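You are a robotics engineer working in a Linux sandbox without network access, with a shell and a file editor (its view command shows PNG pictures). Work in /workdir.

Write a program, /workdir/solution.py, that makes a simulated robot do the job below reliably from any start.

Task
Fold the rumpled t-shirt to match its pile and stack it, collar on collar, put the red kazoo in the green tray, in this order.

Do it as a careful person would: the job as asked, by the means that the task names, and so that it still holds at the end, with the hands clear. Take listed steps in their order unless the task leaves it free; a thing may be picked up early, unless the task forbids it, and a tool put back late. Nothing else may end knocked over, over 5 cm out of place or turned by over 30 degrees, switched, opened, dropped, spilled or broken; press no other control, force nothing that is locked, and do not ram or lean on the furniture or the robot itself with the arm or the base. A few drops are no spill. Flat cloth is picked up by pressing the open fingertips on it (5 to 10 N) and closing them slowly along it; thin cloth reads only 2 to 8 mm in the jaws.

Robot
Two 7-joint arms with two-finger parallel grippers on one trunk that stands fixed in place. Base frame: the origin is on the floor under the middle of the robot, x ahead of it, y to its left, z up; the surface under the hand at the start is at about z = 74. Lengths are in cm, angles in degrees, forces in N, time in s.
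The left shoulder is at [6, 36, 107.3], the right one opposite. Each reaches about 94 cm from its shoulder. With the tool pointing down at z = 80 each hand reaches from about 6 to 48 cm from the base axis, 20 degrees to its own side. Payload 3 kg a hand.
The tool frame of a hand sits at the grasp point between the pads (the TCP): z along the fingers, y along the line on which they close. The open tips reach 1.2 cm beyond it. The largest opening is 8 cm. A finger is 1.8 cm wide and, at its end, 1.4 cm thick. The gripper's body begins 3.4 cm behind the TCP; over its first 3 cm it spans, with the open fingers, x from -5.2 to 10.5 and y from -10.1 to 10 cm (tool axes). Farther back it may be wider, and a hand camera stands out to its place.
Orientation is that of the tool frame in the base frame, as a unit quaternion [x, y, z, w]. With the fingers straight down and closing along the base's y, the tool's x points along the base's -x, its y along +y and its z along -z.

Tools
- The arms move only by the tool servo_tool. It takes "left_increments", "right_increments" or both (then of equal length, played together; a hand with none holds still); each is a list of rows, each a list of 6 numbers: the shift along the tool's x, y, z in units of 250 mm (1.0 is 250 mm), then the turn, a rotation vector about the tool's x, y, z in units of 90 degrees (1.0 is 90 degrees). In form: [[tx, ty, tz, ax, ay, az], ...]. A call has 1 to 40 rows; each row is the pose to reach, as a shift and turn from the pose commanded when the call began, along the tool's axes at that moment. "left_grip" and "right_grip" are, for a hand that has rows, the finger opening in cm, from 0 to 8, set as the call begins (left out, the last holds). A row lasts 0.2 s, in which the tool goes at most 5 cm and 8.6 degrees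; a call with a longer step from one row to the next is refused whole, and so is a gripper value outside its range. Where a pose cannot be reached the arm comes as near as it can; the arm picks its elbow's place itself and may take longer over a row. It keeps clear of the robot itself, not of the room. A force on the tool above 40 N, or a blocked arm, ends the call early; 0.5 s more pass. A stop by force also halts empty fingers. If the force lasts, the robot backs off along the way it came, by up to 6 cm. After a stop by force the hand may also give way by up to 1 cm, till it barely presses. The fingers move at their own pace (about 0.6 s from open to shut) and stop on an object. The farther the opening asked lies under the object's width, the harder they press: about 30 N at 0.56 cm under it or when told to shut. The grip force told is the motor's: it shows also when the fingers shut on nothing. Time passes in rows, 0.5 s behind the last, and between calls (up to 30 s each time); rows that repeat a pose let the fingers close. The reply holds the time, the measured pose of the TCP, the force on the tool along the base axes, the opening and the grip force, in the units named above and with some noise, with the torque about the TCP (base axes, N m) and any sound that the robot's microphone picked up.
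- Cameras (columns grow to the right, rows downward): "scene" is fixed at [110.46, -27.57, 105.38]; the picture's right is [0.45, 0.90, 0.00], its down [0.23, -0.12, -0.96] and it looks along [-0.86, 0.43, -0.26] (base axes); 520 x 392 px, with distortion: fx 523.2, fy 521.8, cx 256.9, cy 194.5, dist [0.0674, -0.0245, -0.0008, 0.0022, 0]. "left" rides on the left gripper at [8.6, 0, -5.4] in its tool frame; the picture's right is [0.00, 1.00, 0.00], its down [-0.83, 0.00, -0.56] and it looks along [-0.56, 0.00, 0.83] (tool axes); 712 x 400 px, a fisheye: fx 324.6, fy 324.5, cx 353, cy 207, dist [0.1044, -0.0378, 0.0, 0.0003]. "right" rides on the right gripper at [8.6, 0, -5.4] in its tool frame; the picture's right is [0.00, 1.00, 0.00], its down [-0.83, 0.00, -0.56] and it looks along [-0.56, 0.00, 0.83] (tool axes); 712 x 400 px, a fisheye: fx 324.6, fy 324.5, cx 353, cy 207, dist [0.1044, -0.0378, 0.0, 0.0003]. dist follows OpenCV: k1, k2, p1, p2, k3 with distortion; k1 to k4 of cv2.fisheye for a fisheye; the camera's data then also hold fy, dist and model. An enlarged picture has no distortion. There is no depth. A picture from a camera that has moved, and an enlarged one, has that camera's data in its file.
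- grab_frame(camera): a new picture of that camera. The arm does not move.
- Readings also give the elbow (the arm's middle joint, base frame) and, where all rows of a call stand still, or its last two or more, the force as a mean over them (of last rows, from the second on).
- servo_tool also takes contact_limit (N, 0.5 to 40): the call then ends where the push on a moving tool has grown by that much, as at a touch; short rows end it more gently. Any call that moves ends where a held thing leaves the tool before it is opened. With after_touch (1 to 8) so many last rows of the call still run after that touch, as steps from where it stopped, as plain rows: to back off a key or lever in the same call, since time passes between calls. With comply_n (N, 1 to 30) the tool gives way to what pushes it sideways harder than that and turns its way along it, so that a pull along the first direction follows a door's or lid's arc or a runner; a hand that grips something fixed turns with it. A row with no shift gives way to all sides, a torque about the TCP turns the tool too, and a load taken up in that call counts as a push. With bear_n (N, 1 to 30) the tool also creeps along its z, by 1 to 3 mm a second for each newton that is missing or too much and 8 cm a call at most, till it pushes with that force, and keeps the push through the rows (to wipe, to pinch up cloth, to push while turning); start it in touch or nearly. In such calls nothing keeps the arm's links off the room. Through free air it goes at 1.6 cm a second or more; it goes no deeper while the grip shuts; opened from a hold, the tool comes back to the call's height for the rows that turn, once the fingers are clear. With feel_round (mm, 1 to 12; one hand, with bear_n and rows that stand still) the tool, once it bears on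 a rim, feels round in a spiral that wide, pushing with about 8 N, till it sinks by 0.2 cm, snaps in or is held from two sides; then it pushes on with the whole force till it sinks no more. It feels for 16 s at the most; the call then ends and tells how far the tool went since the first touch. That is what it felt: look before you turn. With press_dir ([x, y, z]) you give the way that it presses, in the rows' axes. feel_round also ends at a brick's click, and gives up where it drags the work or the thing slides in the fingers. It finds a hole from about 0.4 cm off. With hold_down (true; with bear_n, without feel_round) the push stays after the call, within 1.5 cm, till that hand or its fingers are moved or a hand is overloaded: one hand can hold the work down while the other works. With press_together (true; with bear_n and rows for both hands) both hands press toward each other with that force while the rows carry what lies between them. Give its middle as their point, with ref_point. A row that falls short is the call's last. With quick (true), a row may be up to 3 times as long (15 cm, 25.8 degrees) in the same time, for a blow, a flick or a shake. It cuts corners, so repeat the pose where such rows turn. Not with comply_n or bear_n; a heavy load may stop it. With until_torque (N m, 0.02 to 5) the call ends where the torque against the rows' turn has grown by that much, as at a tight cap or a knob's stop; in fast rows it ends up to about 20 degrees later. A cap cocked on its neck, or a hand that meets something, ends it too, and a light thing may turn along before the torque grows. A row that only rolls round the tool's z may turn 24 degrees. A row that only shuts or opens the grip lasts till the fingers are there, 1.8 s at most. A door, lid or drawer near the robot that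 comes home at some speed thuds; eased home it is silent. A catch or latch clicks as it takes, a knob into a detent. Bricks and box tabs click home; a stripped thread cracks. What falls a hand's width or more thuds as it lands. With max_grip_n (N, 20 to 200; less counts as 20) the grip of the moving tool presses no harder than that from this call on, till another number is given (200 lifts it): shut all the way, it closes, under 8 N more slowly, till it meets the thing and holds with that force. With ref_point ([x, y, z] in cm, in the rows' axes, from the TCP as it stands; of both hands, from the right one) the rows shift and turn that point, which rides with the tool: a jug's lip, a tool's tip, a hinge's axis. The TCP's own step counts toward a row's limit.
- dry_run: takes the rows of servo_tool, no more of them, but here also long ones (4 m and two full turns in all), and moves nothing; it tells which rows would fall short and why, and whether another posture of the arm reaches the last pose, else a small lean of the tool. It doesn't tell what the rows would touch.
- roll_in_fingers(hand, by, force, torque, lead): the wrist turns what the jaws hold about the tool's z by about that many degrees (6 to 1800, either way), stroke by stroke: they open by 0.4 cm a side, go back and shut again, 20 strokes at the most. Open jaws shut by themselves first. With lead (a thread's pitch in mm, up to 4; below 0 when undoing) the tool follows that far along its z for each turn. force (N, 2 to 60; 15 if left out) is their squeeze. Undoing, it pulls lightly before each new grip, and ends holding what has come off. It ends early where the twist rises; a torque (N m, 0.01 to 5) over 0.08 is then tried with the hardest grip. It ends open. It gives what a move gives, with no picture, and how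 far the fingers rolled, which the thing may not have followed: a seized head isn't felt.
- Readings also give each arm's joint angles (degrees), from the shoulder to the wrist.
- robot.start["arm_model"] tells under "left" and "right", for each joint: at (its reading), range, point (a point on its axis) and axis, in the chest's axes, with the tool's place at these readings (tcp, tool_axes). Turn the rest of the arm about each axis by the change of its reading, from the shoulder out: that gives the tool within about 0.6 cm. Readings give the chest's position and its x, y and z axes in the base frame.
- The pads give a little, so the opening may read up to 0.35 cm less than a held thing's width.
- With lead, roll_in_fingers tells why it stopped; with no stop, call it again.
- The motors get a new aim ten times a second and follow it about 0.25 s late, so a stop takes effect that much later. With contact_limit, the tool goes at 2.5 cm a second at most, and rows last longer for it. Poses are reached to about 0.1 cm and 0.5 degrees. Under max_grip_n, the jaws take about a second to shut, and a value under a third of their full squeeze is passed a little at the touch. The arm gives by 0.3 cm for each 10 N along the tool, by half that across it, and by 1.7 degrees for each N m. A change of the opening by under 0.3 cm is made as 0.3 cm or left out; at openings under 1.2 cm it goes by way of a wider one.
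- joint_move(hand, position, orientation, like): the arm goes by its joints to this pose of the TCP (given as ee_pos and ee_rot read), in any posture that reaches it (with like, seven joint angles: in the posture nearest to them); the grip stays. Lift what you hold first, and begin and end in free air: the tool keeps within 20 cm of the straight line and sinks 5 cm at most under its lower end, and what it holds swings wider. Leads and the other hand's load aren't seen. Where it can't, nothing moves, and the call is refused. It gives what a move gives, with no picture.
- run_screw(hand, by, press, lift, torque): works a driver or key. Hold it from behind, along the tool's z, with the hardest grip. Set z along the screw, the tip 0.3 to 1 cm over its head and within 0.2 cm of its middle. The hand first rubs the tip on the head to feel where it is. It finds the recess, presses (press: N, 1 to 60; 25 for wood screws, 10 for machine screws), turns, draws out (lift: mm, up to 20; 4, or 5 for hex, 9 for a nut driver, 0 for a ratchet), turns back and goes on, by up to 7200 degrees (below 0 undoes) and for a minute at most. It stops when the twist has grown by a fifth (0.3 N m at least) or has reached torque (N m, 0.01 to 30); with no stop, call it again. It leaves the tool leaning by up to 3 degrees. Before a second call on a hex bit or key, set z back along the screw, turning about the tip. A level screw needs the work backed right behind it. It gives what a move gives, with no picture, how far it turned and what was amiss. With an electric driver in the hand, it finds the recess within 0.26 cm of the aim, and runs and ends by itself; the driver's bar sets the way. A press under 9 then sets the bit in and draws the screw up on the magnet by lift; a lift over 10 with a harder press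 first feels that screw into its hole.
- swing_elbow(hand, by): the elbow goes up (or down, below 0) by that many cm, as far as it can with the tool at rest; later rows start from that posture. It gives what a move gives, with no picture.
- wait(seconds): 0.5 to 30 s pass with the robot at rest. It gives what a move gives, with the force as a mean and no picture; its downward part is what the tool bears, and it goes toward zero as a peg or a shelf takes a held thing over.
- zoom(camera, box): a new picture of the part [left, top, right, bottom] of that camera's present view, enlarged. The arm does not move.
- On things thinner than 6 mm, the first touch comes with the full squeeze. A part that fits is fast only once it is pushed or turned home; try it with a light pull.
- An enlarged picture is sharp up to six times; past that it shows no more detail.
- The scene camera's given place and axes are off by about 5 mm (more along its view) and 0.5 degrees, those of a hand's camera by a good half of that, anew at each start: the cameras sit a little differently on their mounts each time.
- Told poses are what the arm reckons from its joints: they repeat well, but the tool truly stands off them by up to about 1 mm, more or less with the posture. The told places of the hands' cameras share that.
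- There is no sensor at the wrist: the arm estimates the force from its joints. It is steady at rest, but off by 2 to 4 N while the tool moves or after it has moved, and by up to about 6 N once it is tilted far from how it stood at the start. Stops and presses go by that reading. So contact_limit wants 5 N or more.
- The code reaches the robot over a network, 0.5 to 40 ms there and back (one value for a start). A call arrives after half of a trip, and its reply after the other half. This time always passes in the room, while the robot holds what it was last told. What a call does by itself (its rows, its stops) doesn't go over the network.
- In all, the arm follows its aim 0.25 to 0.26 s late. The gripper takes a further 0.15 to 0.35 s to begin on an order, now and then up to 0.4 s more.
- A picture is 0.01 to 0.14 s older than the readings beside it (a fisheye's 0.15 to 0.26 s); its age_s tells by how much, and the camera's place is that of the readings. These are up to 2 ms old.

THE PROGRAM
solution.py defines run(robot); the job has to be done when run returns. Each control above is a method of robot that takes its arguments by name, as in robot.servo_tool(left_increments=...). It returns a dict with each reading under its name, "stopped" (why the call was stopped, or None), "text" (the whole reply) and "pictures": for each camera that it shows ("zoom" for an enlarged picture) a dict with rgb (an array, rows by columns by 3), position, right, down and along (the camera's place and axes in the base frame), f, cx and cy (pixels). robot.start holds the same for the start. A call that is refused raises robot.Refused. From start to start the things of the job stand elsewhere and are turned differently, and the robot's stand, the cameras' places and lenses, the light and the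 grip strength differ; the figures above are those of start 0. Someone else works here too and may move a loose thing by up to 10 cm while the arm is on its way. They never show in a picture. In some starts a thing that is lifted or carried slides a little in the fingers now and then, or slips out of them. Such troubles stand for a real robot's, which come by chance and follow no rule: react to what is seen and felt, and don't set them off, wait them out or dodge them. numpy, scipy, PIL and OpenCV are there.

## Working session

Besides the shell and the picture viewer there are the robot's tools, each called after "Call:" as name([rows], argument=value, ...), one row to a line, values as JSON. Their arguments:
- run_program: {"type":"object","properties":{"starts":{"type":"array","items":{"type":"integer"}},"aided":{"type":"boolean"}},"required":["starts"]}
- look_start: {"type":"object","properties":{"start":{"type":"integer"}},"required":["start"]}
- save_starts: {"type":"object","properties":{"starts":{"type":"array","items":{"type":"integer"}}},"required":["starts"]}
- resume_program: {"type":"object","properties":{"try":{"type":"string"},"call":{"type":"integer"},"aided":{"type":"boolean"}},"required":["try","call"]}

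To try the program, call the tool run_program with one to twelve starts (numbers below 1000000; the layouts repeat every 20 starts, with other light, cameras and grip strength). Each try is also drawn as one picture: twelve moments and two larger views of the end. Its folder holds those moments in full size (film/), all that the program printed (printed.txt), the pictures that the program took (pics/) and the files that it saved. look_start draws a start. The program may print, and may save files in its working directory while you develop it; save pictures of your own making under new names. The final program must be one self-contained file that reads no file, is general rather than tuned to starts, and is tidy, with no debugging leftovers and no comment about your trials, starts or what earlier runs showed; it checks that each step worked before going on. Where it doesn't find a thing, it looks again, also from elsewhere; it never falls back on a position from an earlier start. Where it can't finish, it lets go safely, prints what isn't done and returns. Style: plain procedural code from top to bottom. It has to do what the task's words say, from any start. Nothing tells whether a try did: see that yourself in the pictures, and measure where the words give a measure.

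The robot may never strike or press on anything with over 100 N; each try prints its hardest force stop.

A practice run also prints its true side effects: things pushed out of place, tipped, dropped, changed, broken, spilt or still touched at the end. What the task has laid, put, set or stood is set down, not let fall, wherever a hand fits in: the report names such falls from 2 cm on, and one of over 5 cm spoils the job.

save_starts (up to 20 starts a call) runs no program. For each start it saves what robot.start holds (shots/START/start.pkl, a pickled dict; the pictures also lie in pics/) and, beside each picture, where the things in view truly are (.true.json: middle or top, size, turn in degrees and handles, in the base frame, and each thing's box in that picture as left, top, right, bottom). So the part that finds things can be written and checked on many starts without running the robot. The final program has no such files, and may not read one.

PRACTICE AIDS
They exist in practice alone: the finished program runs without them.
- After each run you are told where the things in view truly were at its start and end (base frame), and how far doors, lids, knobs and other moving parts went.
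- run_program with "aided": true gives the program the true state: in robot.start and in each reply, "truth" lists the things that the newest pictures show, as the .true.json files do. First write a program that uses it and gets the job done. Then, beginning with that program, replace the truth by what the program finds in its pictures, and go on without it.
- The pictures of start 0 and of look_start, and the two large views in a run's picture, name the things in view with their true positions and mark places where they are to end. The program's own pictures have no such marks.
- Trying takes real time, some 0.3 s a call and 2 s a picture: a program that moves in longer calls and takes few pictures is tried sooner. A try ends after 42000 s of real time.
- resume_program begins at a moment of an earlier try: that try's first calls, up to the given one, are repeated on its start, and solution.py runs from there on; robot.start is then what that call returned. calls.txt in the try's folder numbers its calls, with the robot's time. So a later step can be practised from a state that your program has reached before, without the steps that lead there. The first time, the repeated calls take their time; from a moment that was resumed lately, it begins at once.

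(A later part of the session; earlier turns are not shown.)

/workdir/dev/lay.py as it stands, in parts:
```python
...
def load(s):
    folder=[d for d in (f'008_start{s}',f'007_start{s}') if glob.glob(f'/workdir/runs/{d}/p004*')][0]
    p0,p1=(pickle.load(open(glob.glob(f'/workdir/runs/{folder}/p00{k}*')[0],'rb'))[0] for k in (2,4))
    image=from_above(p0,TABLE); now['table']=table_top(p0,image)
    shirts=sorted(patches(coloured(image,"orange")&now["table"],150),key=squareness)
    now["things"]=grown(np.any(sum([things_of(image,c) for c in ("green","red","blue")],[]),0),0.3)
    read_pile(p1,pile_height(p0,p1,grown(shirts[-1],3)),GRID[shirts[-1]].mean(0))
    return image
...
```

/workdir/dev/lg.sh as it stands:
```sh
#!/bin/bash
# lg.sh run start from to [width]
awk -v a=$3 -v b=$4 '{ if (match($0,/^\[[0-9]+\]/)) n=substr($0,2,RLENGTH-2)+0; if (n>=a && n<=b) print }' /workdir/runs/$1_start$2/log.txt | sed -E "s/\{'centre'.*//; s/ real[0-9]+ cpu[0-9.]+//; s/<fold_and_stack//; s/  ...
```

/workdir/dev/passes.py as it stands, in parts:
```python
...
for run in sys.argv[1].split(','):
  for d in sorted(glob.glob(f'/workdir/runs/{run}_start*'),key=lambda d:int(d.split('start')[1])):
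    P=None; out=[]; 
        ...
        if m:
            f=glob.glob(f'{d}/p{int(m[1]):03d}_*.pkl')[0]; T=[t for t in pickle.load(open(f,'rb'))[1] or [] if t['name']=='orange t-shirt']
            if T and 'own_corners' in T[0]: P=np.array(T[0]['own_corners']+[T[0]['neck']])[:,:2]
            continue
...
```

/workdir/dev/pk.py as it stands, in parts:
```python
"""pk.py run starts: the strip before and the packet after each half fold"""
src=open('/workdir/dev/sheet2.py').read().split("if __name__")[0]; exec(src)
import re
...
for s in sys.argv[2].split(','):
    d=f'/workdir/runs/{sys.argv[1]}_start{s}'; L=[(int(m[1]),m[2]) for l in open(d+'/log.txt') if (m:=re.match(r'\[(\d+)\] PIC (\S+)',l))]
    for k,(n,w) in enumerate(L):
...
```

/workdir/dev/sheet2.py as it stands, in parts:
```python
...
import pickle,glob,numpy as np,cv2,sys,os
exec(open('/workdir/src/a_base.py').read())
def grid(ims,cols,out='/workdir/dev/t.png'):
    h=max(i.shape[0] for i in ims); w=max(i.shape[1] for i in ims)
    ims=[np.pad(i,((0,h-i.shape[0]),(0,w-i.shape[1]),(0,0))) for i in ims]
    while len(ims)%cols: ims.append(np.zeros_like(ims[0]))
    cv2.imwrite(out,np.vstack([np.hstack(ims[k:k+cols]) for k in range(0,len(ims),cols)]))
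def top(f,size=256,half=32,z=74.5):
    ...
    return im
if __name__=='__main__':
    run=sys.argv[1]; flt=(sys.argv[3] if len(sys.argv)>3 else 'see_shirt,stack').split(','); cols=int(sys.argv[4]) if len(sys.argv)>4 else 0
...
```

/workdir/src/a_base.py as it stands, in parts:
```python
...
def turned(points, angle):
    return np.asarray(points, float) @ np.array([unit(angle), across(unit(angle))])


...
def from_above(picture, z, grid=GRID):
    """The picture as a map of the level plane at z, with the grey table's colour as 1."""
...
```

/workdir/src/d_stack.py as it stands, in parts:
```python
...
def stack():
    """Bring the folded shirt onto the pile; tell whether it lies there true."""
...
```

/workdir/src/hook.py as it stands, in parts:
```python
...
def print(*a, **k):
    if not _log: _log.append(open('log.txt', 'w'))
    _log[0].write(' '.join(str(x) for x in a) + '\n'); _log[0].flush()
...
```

```bash
cd /workdir && python3 - <<'E'
import re
for s in (24,25):
    t0=0;acc=0;out=[]
    for l in open(f'runs/017_start{s}/log.txt'):
        m=re.match(r'\[\d+\] t([\d.]+) n\d+ real(\d+)',l)
        if m:
            acc+=int(m[2]); t=float(m[1])
            if t-t0>40: out.append(f'{t:.0f}:{acc/(t-t0):.0f}'); t0=t; acc=0
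    print(s,out)
E
for d in runs/015_start*; do echo "== $d"; grep -E '^   pair|^  strip|^  packet|AGAIN' $d/log.txt | sed -E 's/\[\[.*//' | cut -c1-150; done; dev/lg.sh 017 24 158 186 230
```

```text
24 ['42:53', '85:23', '126:22', '167:26', '210:29', '255:24', '296:23', '337:24', '380:12', '421:3']
25 ['41:52', '82:27', '126:25', '170:22', '211:24', '251:16', '292:18', '333:26', '375:20', '417:14']
== runs/015_start0
  strip [ 50.8 -31.4] 90.2 42.6 
   pair [ 44.   9.  75. -37.   6.  -5.] [ 58.   8.  75. 143. -18.  13.] 3.4
  packet {'angle': -86.3, 'long': 23.4, 'wide': 18.5, 'label': [-0.1, 0.1], 'middle': [51.9, -24.6]} print -86 end 11.7 fill 0.88
  packet {'angle': 157.5, 'long': 23.3, 'wide': 18.5, 'label': [-0.2, 0.0], 'middle': [63.7, -8.6]} print 156 end 11.5 fill 0.89
== runs/015_start1
  strip [62.1  8.9] -99.3 42.9 
   pair [ 49. -30.  75. -42.  13. -12.] [ 62. -32.  75. 138. -13.  12.] 3.4
  packet {'angle': 74.5, 'long': 22.4, 'wide': 18.2, 'label': [-0.6, 0.3], 'middle': [59.6, 1.8]} print 76 end 11.6 fill 0.92
== runs/015_start13
  strip [45.3  5.8] -68.4 41.8 
   pair [ 52. -33.  75. -25.  20.  -9.] [ 67. -28.  75. 155.  -7.   3.] 3.4
  packet {'angle': 111.0, 'long': 23.4, 'wide': 19.8, 'label': [-0.1, 0.0], 'middle': [46.0, 1.5]} print 107 end 8.1 fill 0.88
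== runs/015_start14
  strip [ 47.4 -22.6] 83.5 38.9 
  AGAIN
== runs/015_start16
  strip [41.6  0.7] -68.9 41.5 
  strip [63.3  1.7] -121.3 41.7 
   pair [ 37. -26.  75. -68.   7. -17.] [ 50. -36.  75. 112.  -7.  17.] 3.4
  packet {'angle': 60.5, 'long': 22.9, 'wide': 19.3, 'label': [-0.4, -0.0], 'middle': [59.1, -3.1]} print 54 end 9.9 fill 0.89
== runs/015_start18
  strip [ 48.9 -28.8] 81.3 42.0 
   pair [ 48.  12.  75. -46.   6.  -6.] [ 62.   8.  75. 134. -15.  16.] 3.4
  packet {'angle': -99.9, 'long': 23.5, 'wide': 19.7, 'label': [-0.0, -0.3], 'middle': [50.4, -23.7]} print -96 end 11.0 fill 0.83
  packet {'angle': 155.0, 'long': 23.6, 'wide': 19.9, 'label': [0.0, -0.3], 'middle': [55.9, -0.1]} print 160 end 11.9 fill 0.88
== runs/015_start19
== runs/015_start2
  strip [ 77.8 -42.1] 134.2 42.1 
  strip [ 45.7 -42.1] 49.2 42.9 
   pair [ 66.  -6.  75. -73.   7. -21.] [ 78. -17.  75. 107.  -2.   8.] 3.4
  packet {'angle': -135.0, 'long': 21.2, 'wide': 19.4, 'label': [-1.2, 0.5], 'middle': [52.6, -36.1]} print -134 end 11.4 fill 0.91
== runs/015_start3
  strip [ 43.  -19.6] 68.5 40.5 
   pair [ 63.  13.  75. 187. -18.  -2.] [ 50.  18.  75. 367.  18.   2.] 3.4
  strip [ 43.  -19.7] 68.7 40.5 
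   pair [ 63.  13.  75. 188. -18.  -2.] [ 50.  18.  75. 368.  18.   2.] 3.4
  strip [ 43.  -19.7] 68.6 40.6 
   pair [ 63.  13.  75. 188. -18.  -2.] [ 50.  18.  75. 368.  18.   2.] 3.4
  strip [ 42.9 -19.7] 68.6 40.5 
   pair [ 63.  13.  75. 188. -18.  -2.] [ 50.  18.  75. 368.  18.   2.] 3.4
  AGAIN
== runs/015_start6
  strip [49.1 18.7] -73.4 42.8 
  strip [49.2 18.7] -73.4 42.8 
  strip [49.2 18.7] -73.5 42.7 
  strip [49.1 18.7] -73.6 42.7 
  AGAIN
  strip [49.9 19.2] -74.6 42.9 
  strip [74.   7.1] -151.2 43.0 
   pair [ 36.  -5.  75. -90.   0. -18.] [ 42. -19.  75.  90.  -0.  18.] 3.4
  packet {'angle': 27.7, 'long': 23.2, 'wide': 20.0, 'label': [-0.2, 0.3], 'middle': [65.5, 3.7]} print 26 end 11.9 fill 0.88
== runs/015_start7
  strip [46.5  8.7] -73.4 41.9 
   pair [ 51. -30.  75. -44.  13. -12.] [ 65. -26.  75. 136. -13.  12.] 3.4
  AGAIN
  AGAIN
== runs/015_start9
  strip [ 46.4 -23.7] 81.9 42.9 
   pair [ 46.  18.  75. -55.  10. -15.] [ 59.  15.  75. 125. -10.  15.] 3.4
  packet {'angle': -96.7, 'long': 24.2, 'wide': 19.2, 'label': [0.3, 0.9], 'middle': [48.6, -17.1]} print -96 end 11.4 fill 0.86
  packet {'angle': -128.9, 'long': 24.1, 'wide': 19.2, 'label': [0.3, 0.9], 'middle': [43.6, 3.7]} print -127 end 11.6 fill 0.89
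[158] t359.1 n6 put_kazoo_in_tray r[40.0,-38.0,108.0] F[-0.8,-2.4,-1.4] g7.99/0.1 E[-7,-34,137]  
[159] t361.5 n6 look<see_kazoo_and_tray l[43.8,22.3,105.2] F[1.8,0.2,1.4] g7.99/0.2 E[8,25,138]  
  JOINT left [ 43.9  22.3 105.2] [43.83, 22.34, 105.15] [ 32.  -7. -16. 127.   6.  86.  15.] [10.4, 35.81, 139.7]
[160] t364.8 n0 look<see_kazoo_and_tray<put_kazoo_in_tray   
[161] PIC look<see_kazoo_and_tray<put_kazoo_in_tray cpu 0.0 
[162] t367.5 n7 pick_kazoo<put_kazoo_in_tray l[48.1,28.5,89.0] F[-0.2,-0.3,0.9] g4.0/0.0 E[14,35,139]  
[163] PIC pick_kazoo<put_kazoo_in_tray cpu 0.0 
  kazoo (array([48.40517426, 28.88031006]), 11.207887649536133, 2.3311595916748047, 104.74356460571289) [0. 0.]
[164] t368.9 n3 pick_kazoo<put_kazoo_in_tray l[48.4,28.9,80.0] F[-0.5,0.2,1.3] g4.0/0.1 E[21,30,136]  
[165] t371.2 n9 pick_kazoo<put_kazoo_in_tray l[48.3,28.9,75.6] F[0.2,0.1,1.3] g4.0/0.0 E[25,29,133]  
[166] t372.5 n2 pick_kazoo<put_kazoo_in_tray l[48.3,28.9,75.6] F[0.0,0.1,1.3] g0.0/16.4 E[25,29,133]  
[167] t374.9 n4 put_kazoo_in_tray l[48.4,28.8,83.6] F[0.3,0.0,-0.3] g4.0/0.0 E[18,32,137]  
[168] t377.1 n8 look<see_kazoo_and_tray l[46.6,24.1,105.2] F[-0.5,0.9,0.5] g7.99/0.0 E[12,35,139]  
[169] PIC look<see_kazoo_and_tray<put_kazoo_in_tray cpu 0.0 
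[170] t379.6 n7 pick_kazoo<put_kazoo_in_tray l[51.0,34.4,89.0] F[-0.6,0.1,1.5] g4.0/0.0 E[15,35,138]  
[171] PIC pick_kazoo<put_kazoo_in_tray cpu 0.0 
  kazoo (array([51.10000229, 34.80000305]), 11.320952415466309, 2.3400866985321045, 108.43494987487793) [0. 0.]
[172] t381.0 n3 pick_kazoo<put_kazoo_in_tray l[51.1,34.7,80.0] F[-0.3,0.8,1.9] g4.0/0.1 E[23,31,135]  
[173] t383.5 n9 pick_kazoo<put_kazoo_in_tray l[51.1,34.7,75.6] F[-0.2,-0.2,2.5] g4.0/0.1 E[27,31,132]  
[174] t384.8 n2 pick_kazoo<put_kazoo_in_tray l[51.1,34.7,75.6] F[-0.1,-0.3,2.6] g2.18/21.4 E[27,31,132]  
[175] t385.9 n3 pick_kazoo<put_kazoo_in_tray l[51.0,34.7,79.8] F[1.4,0.5,-1.2] g2.18/20.8 E[23,32,135]  
[176] t388.0 n9 set_kazoo_down<put_kazoo_in_tray l[35.4,20.1,80.0] e[0.8,0.5,0.1] F[0.0,1.1,0.6] g0.0/16.1 E[16,29,138] ['stopped in row 9 (left hand): the held thing left the tool; the commanded pose is now the measured one'] STO
[177] t389.9 n4 put_kazoo_in_tray l[35.4,20.2,88.0] F[0.0,0.8,-1.9] g4.0/0.0 E[8,38,140]  
[178] t392.1 n8 look<see_kazoo_and_tray l[47.9,27.0,105.2] F[-0.8,-0.2,0.2] g7.99/0.0 E[13,35,139]  
[179] PIC look<see_kazoo_and_tray<put_kazoo_in_tray cpu 0.0 
[180] t395.2 n8 pick_kazoo<put_kazoo_in_tray l[39.5,24.6,89.0] F[-0.2,1.4,2.0] g4.0/0.0 E[8,38,140]  
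[181] PIC pick_kazoo<put_kazoo_in_tray cpu 0.0 
  kazoo (array([40.00858307, 23.89268684]), 13.165936470031738, 2.5040018558502197, 94.57393836975098) [0. 0.]
[182] t396.6 n3 pick_kazoo<put_kazoo_in_tray l[40.0,23.9,80.1] F[0.4,-0.9,2.3] g4.0/0.0 E[17,30,137]  
[183] t399.1 n9 pick_kazoo<put_kazoo_in_tray l[40.0,23.9,75.8] F[0.1,1.5,0.9] g4.0/0.0 E[22,28,134] ['stops so far: 1, the hardest at 40 N', 'stopped in row 9 (left hand): the force on the tool passed its limit at 40 N (the readin
[184] t400.4 n2 pick_kazoo<put_kazoo_in_tray l[40.0,24.0,75.8] F[-0.8,0.1,2.9] g0.67/21.2 E[22,28,134] ['stops so far: 1, the hardest at 40 N'] 
[185] t402.2 n4 put_kazoo_in_tray l[40.0,24.0,83.7] F[0.4,-0.2,-0.1] g3.96/0.1 E[14,33,139] ['stops so far: 1, the hardest at 40 N'] 
[186] t404.4 n8 look<see_kazoo_and_tray l[42.0,22.1,105.2] F[-0.1,0.3,-1.2] g7.96/0.0 E[9,37,140] ['stops so far: 1, the hardest at 40 N'] 
```

```bash
cd /workdir && cat > dev/shear.py <<'E'
import re,glob,pickle,sys,numpy as np
exec(open('/workdir/src/a_base.py').read())
for run in sys.argv[1].split(','):
  for d in sorted(glob.glob(f'/workdir/runs/{run}_start*'),key=lambda d:int(d.split('start')[1])):
    out=[]
    for l in open(d+'/log.txt'):
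        m=re.match(r'\[(\d+)\] PIC (\S+)',l)
        if m:
            f=glob.glob(f'{d}/p{int(m[1]):03d}_*.pkl')[0]; TT=pickle.load(open(f,'rb'))[1] or []; T=[t for t in TT if t['name']=='orange t-shirt']
            if T and 'own_corners' in T[0]: P=np.array(T[0]['own_corners']+[T[0]['neck']])[:,:2]; C=np.array(T[0]['centre'][:2])
        def rep(k,a):
            Q=turned(P-P[4],-a); out.append(f"{k} hem v{Q[:2,0].mean():.1f} u{Q[:2,1].mean():.1f} cuff u{Q[2:4,1].mean():.1f} |")
        if l.startswith('  strip'): rep('strip',float(re.search(r'\] (\S+) ',l)[1]))
        if l.startswith('  packet'): rep('PK lab%s'%re.search(r"'label': \[\S+, (\S+)\]",l)[1],float(re.search(r"print (\S+)",l)[1]))
        if l.startswith('  stacked') and 'misses' in l:
            rep('PILE',float(re.search(r"'angle': np.float64\((\S+?)\)",l)[1])+float(re.search(r'\] (-?\d+) misses',l)[1]))
    print(d.split('/')[-1][:3],d.split('start')[1],' '.join(out))
E
python3 dev/shear.py 017,015
```

```text
017 23 strip hem v-40.3 u1.1 cuff u0.6 | strip hem v-40.6 u0.8 cuff u0.8 | PK lab1.0 hem v-4.5 u0.7 cuff u0.6 | PILE hem v-3.3 u1.8 cuff u1.4 |
017 24 strip hem v-40.9 u1.2 cuff u-0.9 | PK lab-0.4 hem v3.6 u3.8 cuff u4.0 | PK lab-1.4 hem v1.0 u4.4 cuff u4.5 | PILE hem v-3.7 u4.6 cuff u2.8 | strip hem v-41.5 u-1.4 cuff u0.6 | PK lab-0.6 hem v-1.7 u2.9 cuff u2.1 | PK lab-0.9 hem v-1.3 u3.0 cuff u2.2 | PILE hem v-1.0 u3.7 cuff u3.1 |
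017 25 strip hem v-41.0 u-0.3 cuff u0.2 | strip hem v-40.9 u0.6 cuff u1.0 | PK lab-0.3 hem v-5.2 u2.2 cuff u-0.1 | PILE hem v-4.1 u3.3 cuff u0.2 |
017 27 strip hem v-38.1 u-0.1 cuff u-0.7 | strip hem v-38.6 u0.9 cuff u-0.3 | PK lab2.3 hem v-5.8 u-0.0 cuff u-6.4 | strip hem v-39.7 u2.9 cuff u-0.2 | strip hem v-39.3 u5.1 cuff u2.1 |
017 28 strip hem v-40.7 u-1.7 cuff u1.4 | strip hem v-40.1 u0.3 cuff u2.6 | PK lab0.1 hem v-4.2 u0.8 cuff u-2.1 | PILE hem v-3.8 u2.5 cuff u-0.9 |
017 30 strip hem v-39.7 u-1.0 cuff u0.6 |
017 31 strip hem v-41.2 u-0.9 cuff u-0.8 | PK lab-0.7 hem v-2.5 u2.2 cuff u1.7 | PILE hem v-2.5 u2.0 cuff u1.4 |
017 32 
017 34 strip hem v-41.0 u-1.4 cuff u-0.7 | PK lab0.3 hem v4.9 u4.6 cuff u2.6 | strip hem v-41.0 u-0.5 cuff u-1.0 | strip hem v-40.9 u-0.9 cuff u0.3 | PK lab-0.3 hem v-0.5 u0.5 cuff u-2.5 | PILE hem v0.1 u1.6 cuff u-1.9 |
017 35 strip hem v-40.8 u-1.7 cuff u-0.3 | PK lab0.2 hem v-1.9 u4.4 cuff u2.0 | PK lab-0.1 hem v-1.7 u4.3 cuff u1.7 | PILE hem v-1.0 u4.8 cuff u2.1 |
017 37 strip hem v-40.4 u-0.7 cuff u-0.3 | PK lab-0.5 hem v-6.1 u3.4 cuff u1.0 | PILE hem v-6.3 u3.7 cuff u0.7 |
017 39 strip hem v-40.6 u0.2 cuff u-2.1 | strip hem v-40.7 u0.4 cuff u-1.9 | PK lab0.6 hem v1.5 u2.1 cuff u2.4 | PILE hem v-3.9 u2.5 cuff u2.2 |
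015 0 strip hem v-40.9 u-1.1 cuff u-0.2 | PK lab0.1 hem v-3.3 u0.2 cuff u0.8 | PK lab0.0 hem v-3.1 u0.4 cuff u0.9 |
015 1 strip hem v-41.4 u-1.4 cuff u-0.7 | PK lab0.3 hem v-1.1 u1.6 cuff u-3.4 |
015 2 strip hem v-40.4 u1.9 cuff u1.3 | strip hem v-41.9 u2.0 cuff u0.1 | PK lab0.5 hem v0.4 u-1.3 cuff u1.6 |
015 3 strip hem v-38.1 u-1.4 cuff u1.5 | strip hem v-38.1 u-1.2 cuff u1.5 | strip hem v-38.1 u-1.3 cuff u1.5 | strip hem v-38.1 u-1.3 cuff u1.5 |
015 6 strip hem v-38.5 u-0.1 cuff u-0.2 | strip hem v-38.7 u-0.0 cuff u-0.2 | strip hem v-38.7 u-0.0 cuff u-0.2 | strip hem v-38.7 u-0.0 cuff u-0.2 | strip hem v-40.1 u-1.4 cuff u0.5 | strip hem v-40.3 u-0.8 cuff u-0.3 | PK lab0.3 hem v-1.0 u0.8 cuff u-5.6 |
015 7 strip hem v-39.7 u0.1 cuff u-0.0 |
015 9 strip hem v-40.5 u-0.3 cuff u1.7 | PK lab0.9 hem v-2.4 u-0.6 cuff u0.4 | PK lab0.9 hem v-4.3 u-1.0 cuff u0.2 |
015 13 strip hem v-39.4 u-0.2 cuff u-1.5 | PK lab0.0 hem v1.4 u1.1 cuff u3.8 |
015 14 strip hem v-33.9 u0.3 cuff u-0.1 |
015 16 strip hem v-39.9 u0.7 cuff u-0.5 | strip hem v-40.0 u1.0 cuff u0.0 | PK lab-0.0 hem v0.6 u0.8 cuff u1.0 |
015 18 strip hem v-39.9 u-2.3 cuff u0.2 | PK lab-0.3 hem v-0.0 u2.6 cuff u2.6 | PK lab-0.3 hem v-5.0 u0.9 cuff u1.0 |
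015 19 
```

```bash
cd /workdir && cat > dev/pk2.py <<'E'
"""pk2.py runs: the first picture of each packet, turned upright"""
src=open('/workdir/dev/sheet2.py').read().split("if __name__")[0]; exec(src)
import re
ims=[]; size=320; half=16; k=size/2/half
for run in sys.argv[1].split(','):
  for d in sorted(glob.glob(f'/workdir/runs/{run}_start*'),key=lambda d:int(d.split('start')[1])):
    new=False
    for l in open(d+'/log.txt'):
        if (m:=re.match(r'\[(\d+)\] PIC (\S+)',l)): f=glob.glob(f'{d}/p{int(m[1]):03d}_*.pkl')[0]
        if l.startswith('  strip'): new=True; sa=re.search(r'\] (\S+) ',l)[1]
        if l.startswith('  packet') and new:
            new=False; P=eval(re.search(r'\{.*\}',l)[0]); a=float(re.search(r'print (\S+)',l)[1]); pic=pickle.load(open(f,'rb'))[0]
            loc=half-np.stack(np.meshgrid(*[np.arange(size)/k]*2,indexing='ij'),-1)
            im=np.clip(from_above(pic,75.5,np.array(P['middle'])+turned(loc,P['angle']))[...,::-1]*160,0,255).astype(np.uint8).copy()
            cv2.putText(im,f"{run}/{d.split('start')[1]} strip {sa}",(3,14),0,0.5,(255,255,0),1); ims.append(im)
grid(ims,6)
E
python3 dev/pk2.py 015,017
```

```text
(no output)
```

View /workdir/dev/t.png

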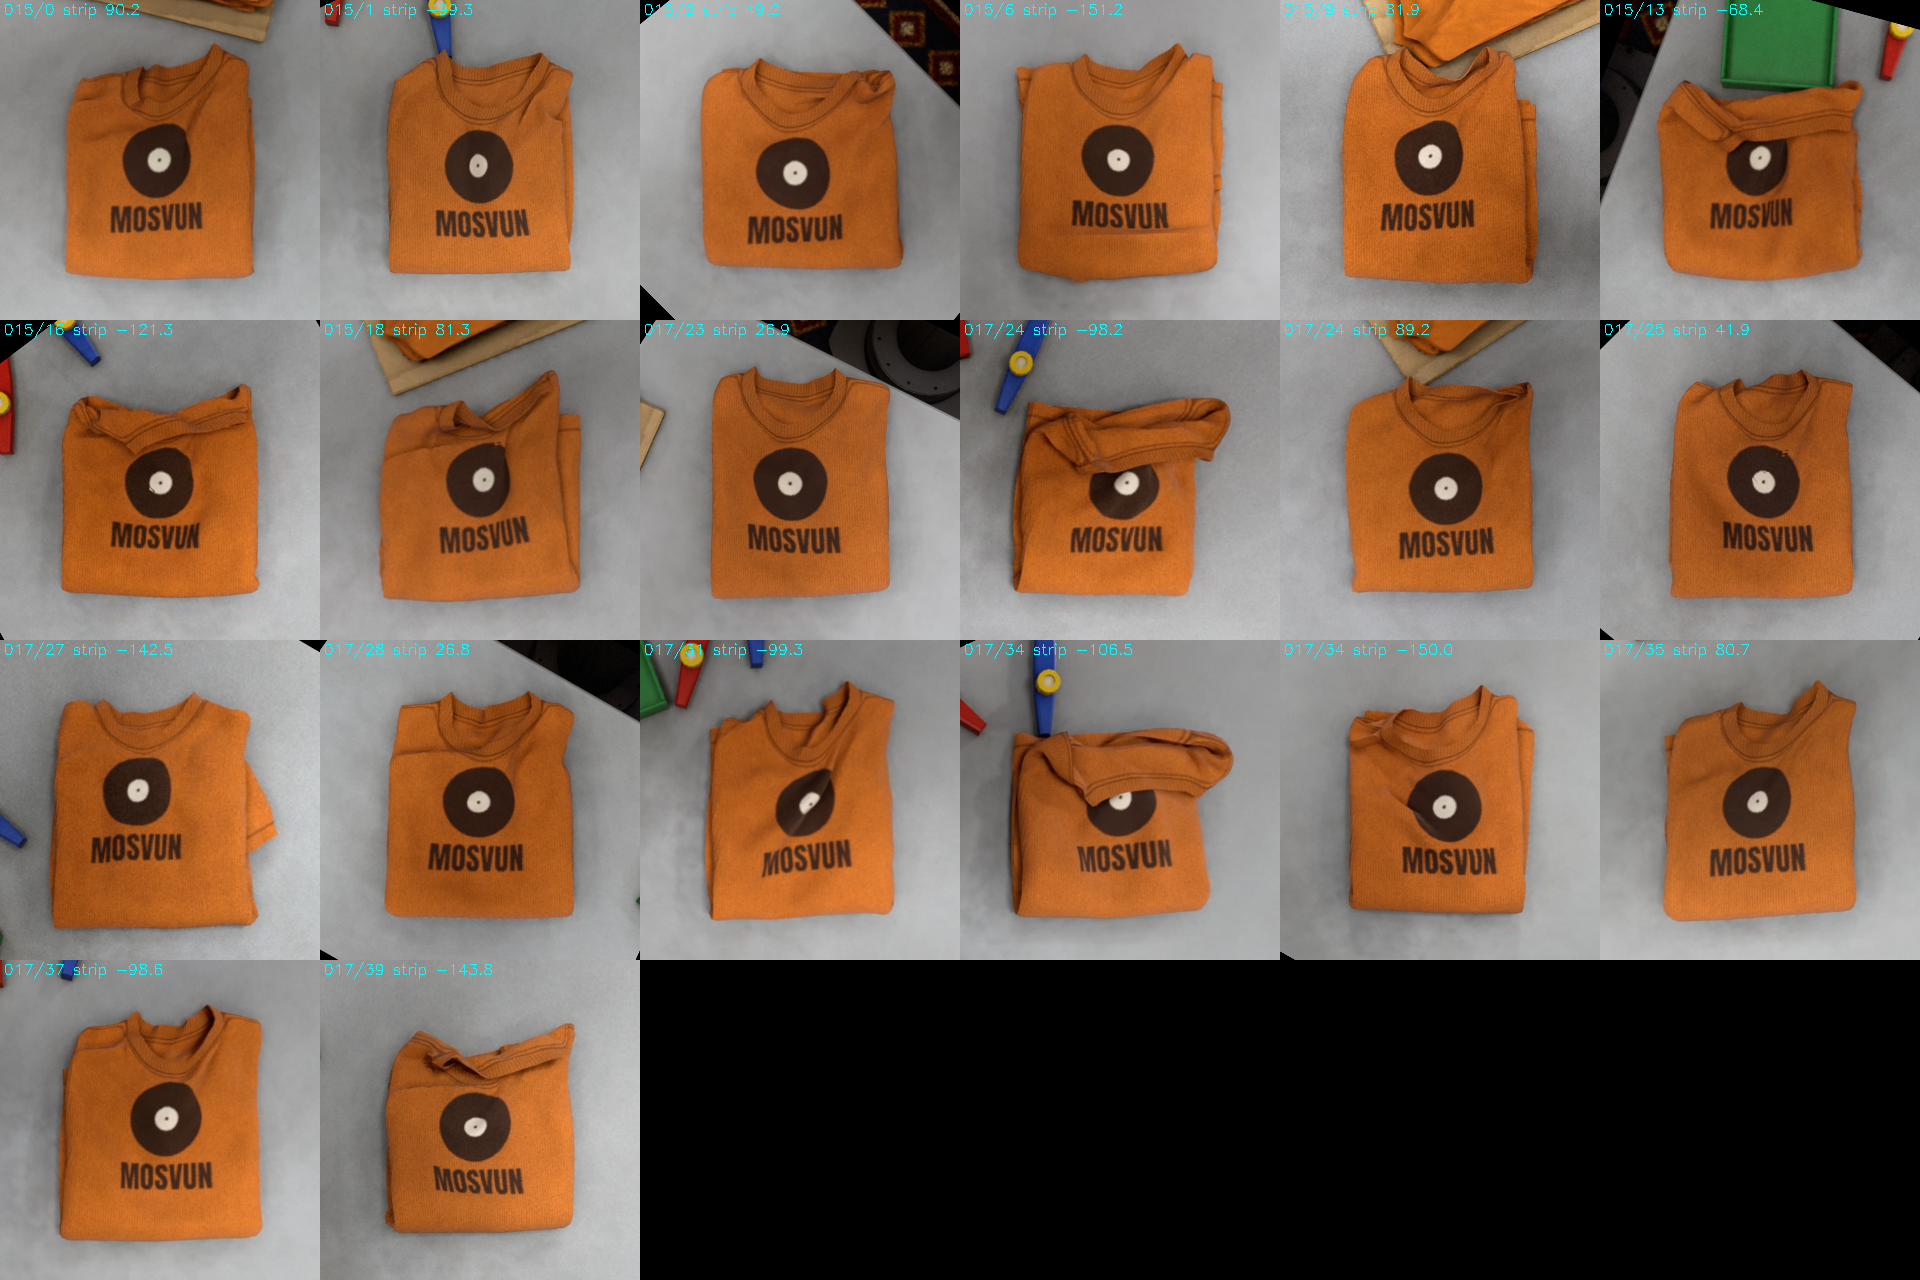

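```bash
cd /workdir && python3 - <<'E'
import sys; sys.argv=['x']
exec(open('/workdir/dev/sheet2.py').read().split("if __name__")[0])
import re
ims=[]
for s in (27,39,30,23):
    d=f'/workdir/runs/017_start{s}'; L=[(int(m[1]),m[2]) for l in open(d+'/log.txt') if (m:=re.match(r'\[(\d+)\] PIC (\S+)',l))]
    for k,(n,w) in enumerate(L[:-2]):
        if 'spread' in w and 'fold_sides' in L[k+1][1]:
            j=k+1
            while 'fold_sides' in L[j+1][1]: j+=1
            ims+=[top(glob.glob(f'{d}/p{L[i][0]:03d}_*')[0],330,29) for i in (k,j,j+1)]
grid(ims,6)
E
grep -E '^  side|flat\?|first crease' runs/017_start27/log.txt | cut -c1-170
```

```text
  flat? [ 1.3  0.4  8.4 99. ] overlap 0.63 front False score 86 missing 177 out 0
  flat? [1.  3.1 3.1 0.2] overlap 0.93 front False score 139 missing 0 out 0
  side 1 {'left': [36.0, 1.0, 75.0, -70.0, 0.0, -0.0], 'right': [38.0, -31.0, 75.0, 110.0, -0.0, 0.0]}
  first crease excess [-1.4 -1.4] moved [-1. -0.]
  side -1 {'left': [61.0, 8.0, 75.0, -71.0, 0.0, -0.0], 'right': [78.0, -14.0, 75.0, 109.0, -0.0, 0.0]}
  flat? [0.2 1.7 0.8 0.9] overlap 0.70 front False score 110 missing 220 out 0
  flat? [1.4 1.9 1.  0.2] overlap 0.94 front True score 163 missing 0 out 0
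  flat? [1.5 1.5 3.2 2.9] overlap 0.91 front False score 128 missing 2 out 0
  side 1 {'left': [39.0, 2.0, 75.0, -78.0, 0.0, -0.0], 'right': [38.0, -27.0, 75.0, 102.0, -0.0, 0.0]}
  first crease excess [-1.2 -1.6] moved [-0.5 -0.2]
  side -1 {'left': [64.0, 6.0, 75.0, -80.0, 0.0, -0.0], 'right': [77.0, -18.0, 75.0, 100.0, -0.0, 0.0]}
```

View /workdir/dev/t.png

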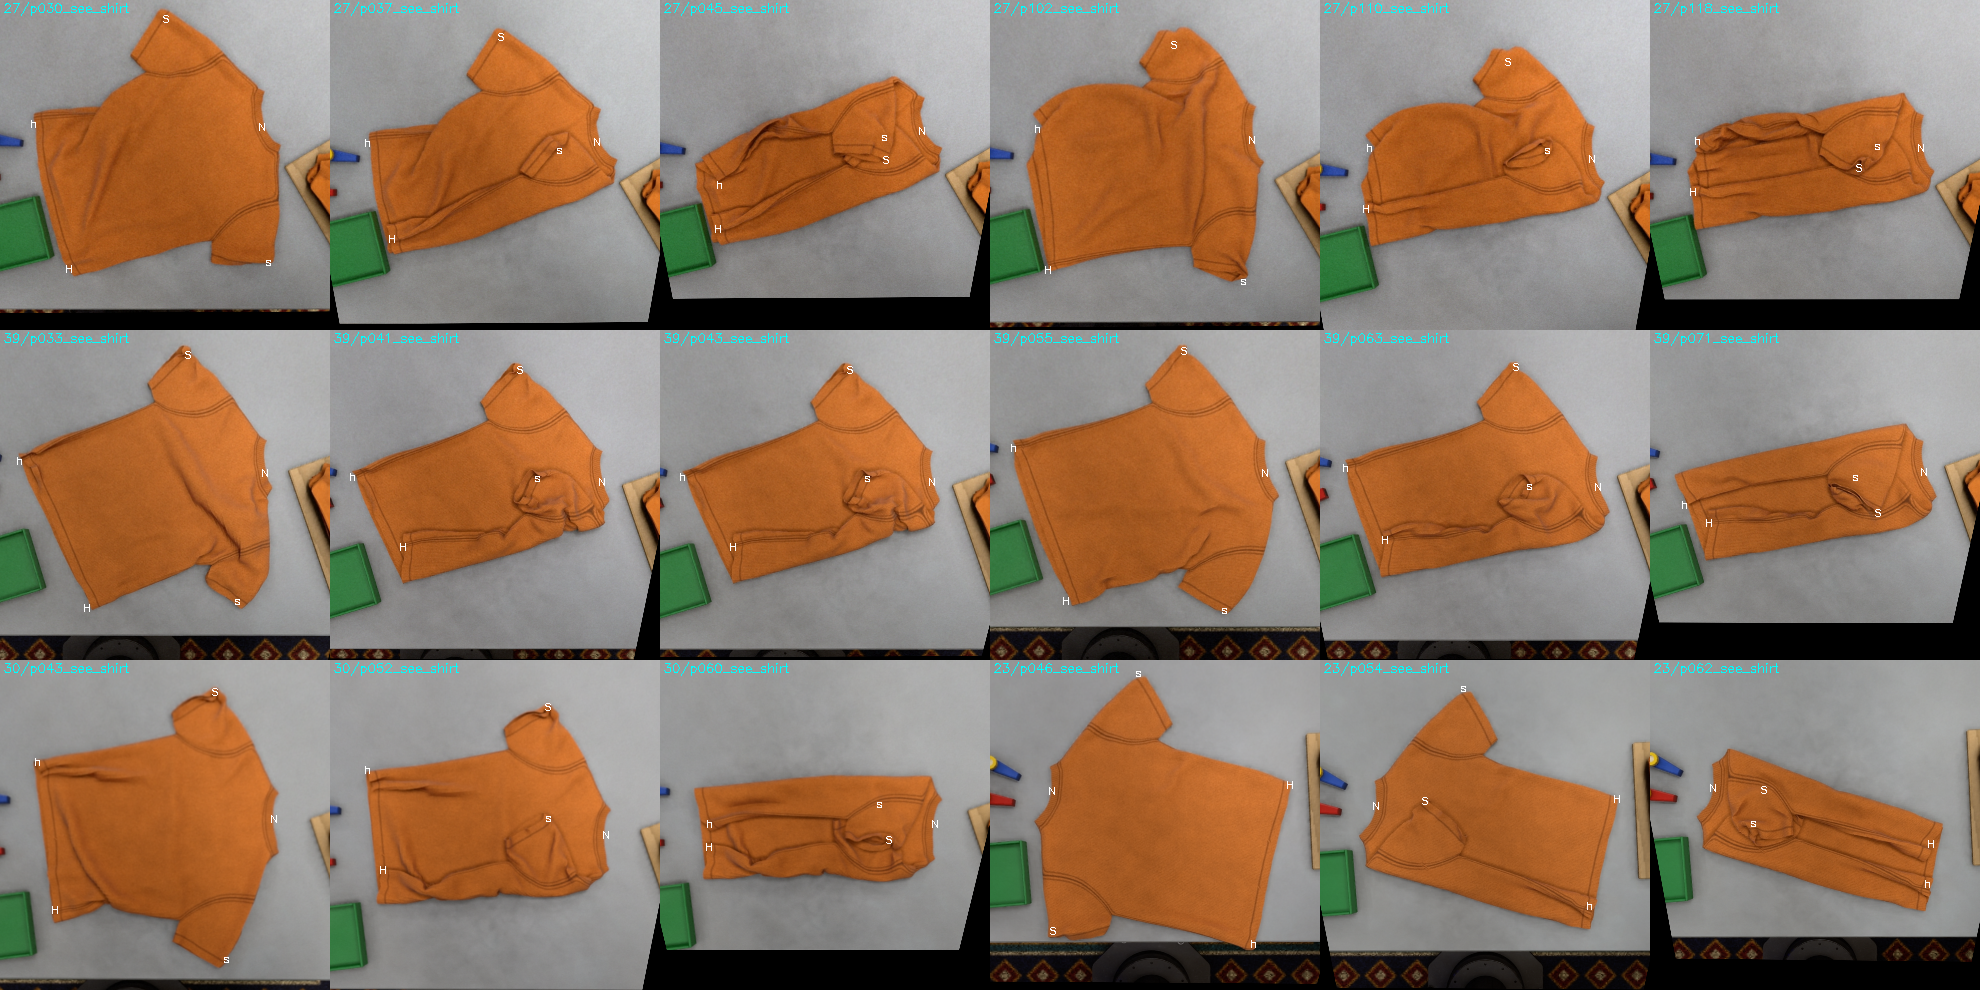

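```bash
cd /workdir && python3 - <<'E'
import sys; sys.argv=['x']
exec(open('/workdir/dev/sheet2.py').read().split("if __name__")[0])
ims=[]
for r,s,a,b in (('015',2,1,9),('015',14,2,6),('017',28,0,4),('017',35,0,4),('017',35,11,19),('017',27,9,13)):
    fs=[f for f in sorted(glob.glob(f'/workdir/runs/{r}_start{s}/p*.pkl')) if 'see_shirt' in f or 'hang' in f]
    ims+=[top(f,250,33) for f in fs[a:b]]
grid(ims,8)
E
```

```text
(no output)
```

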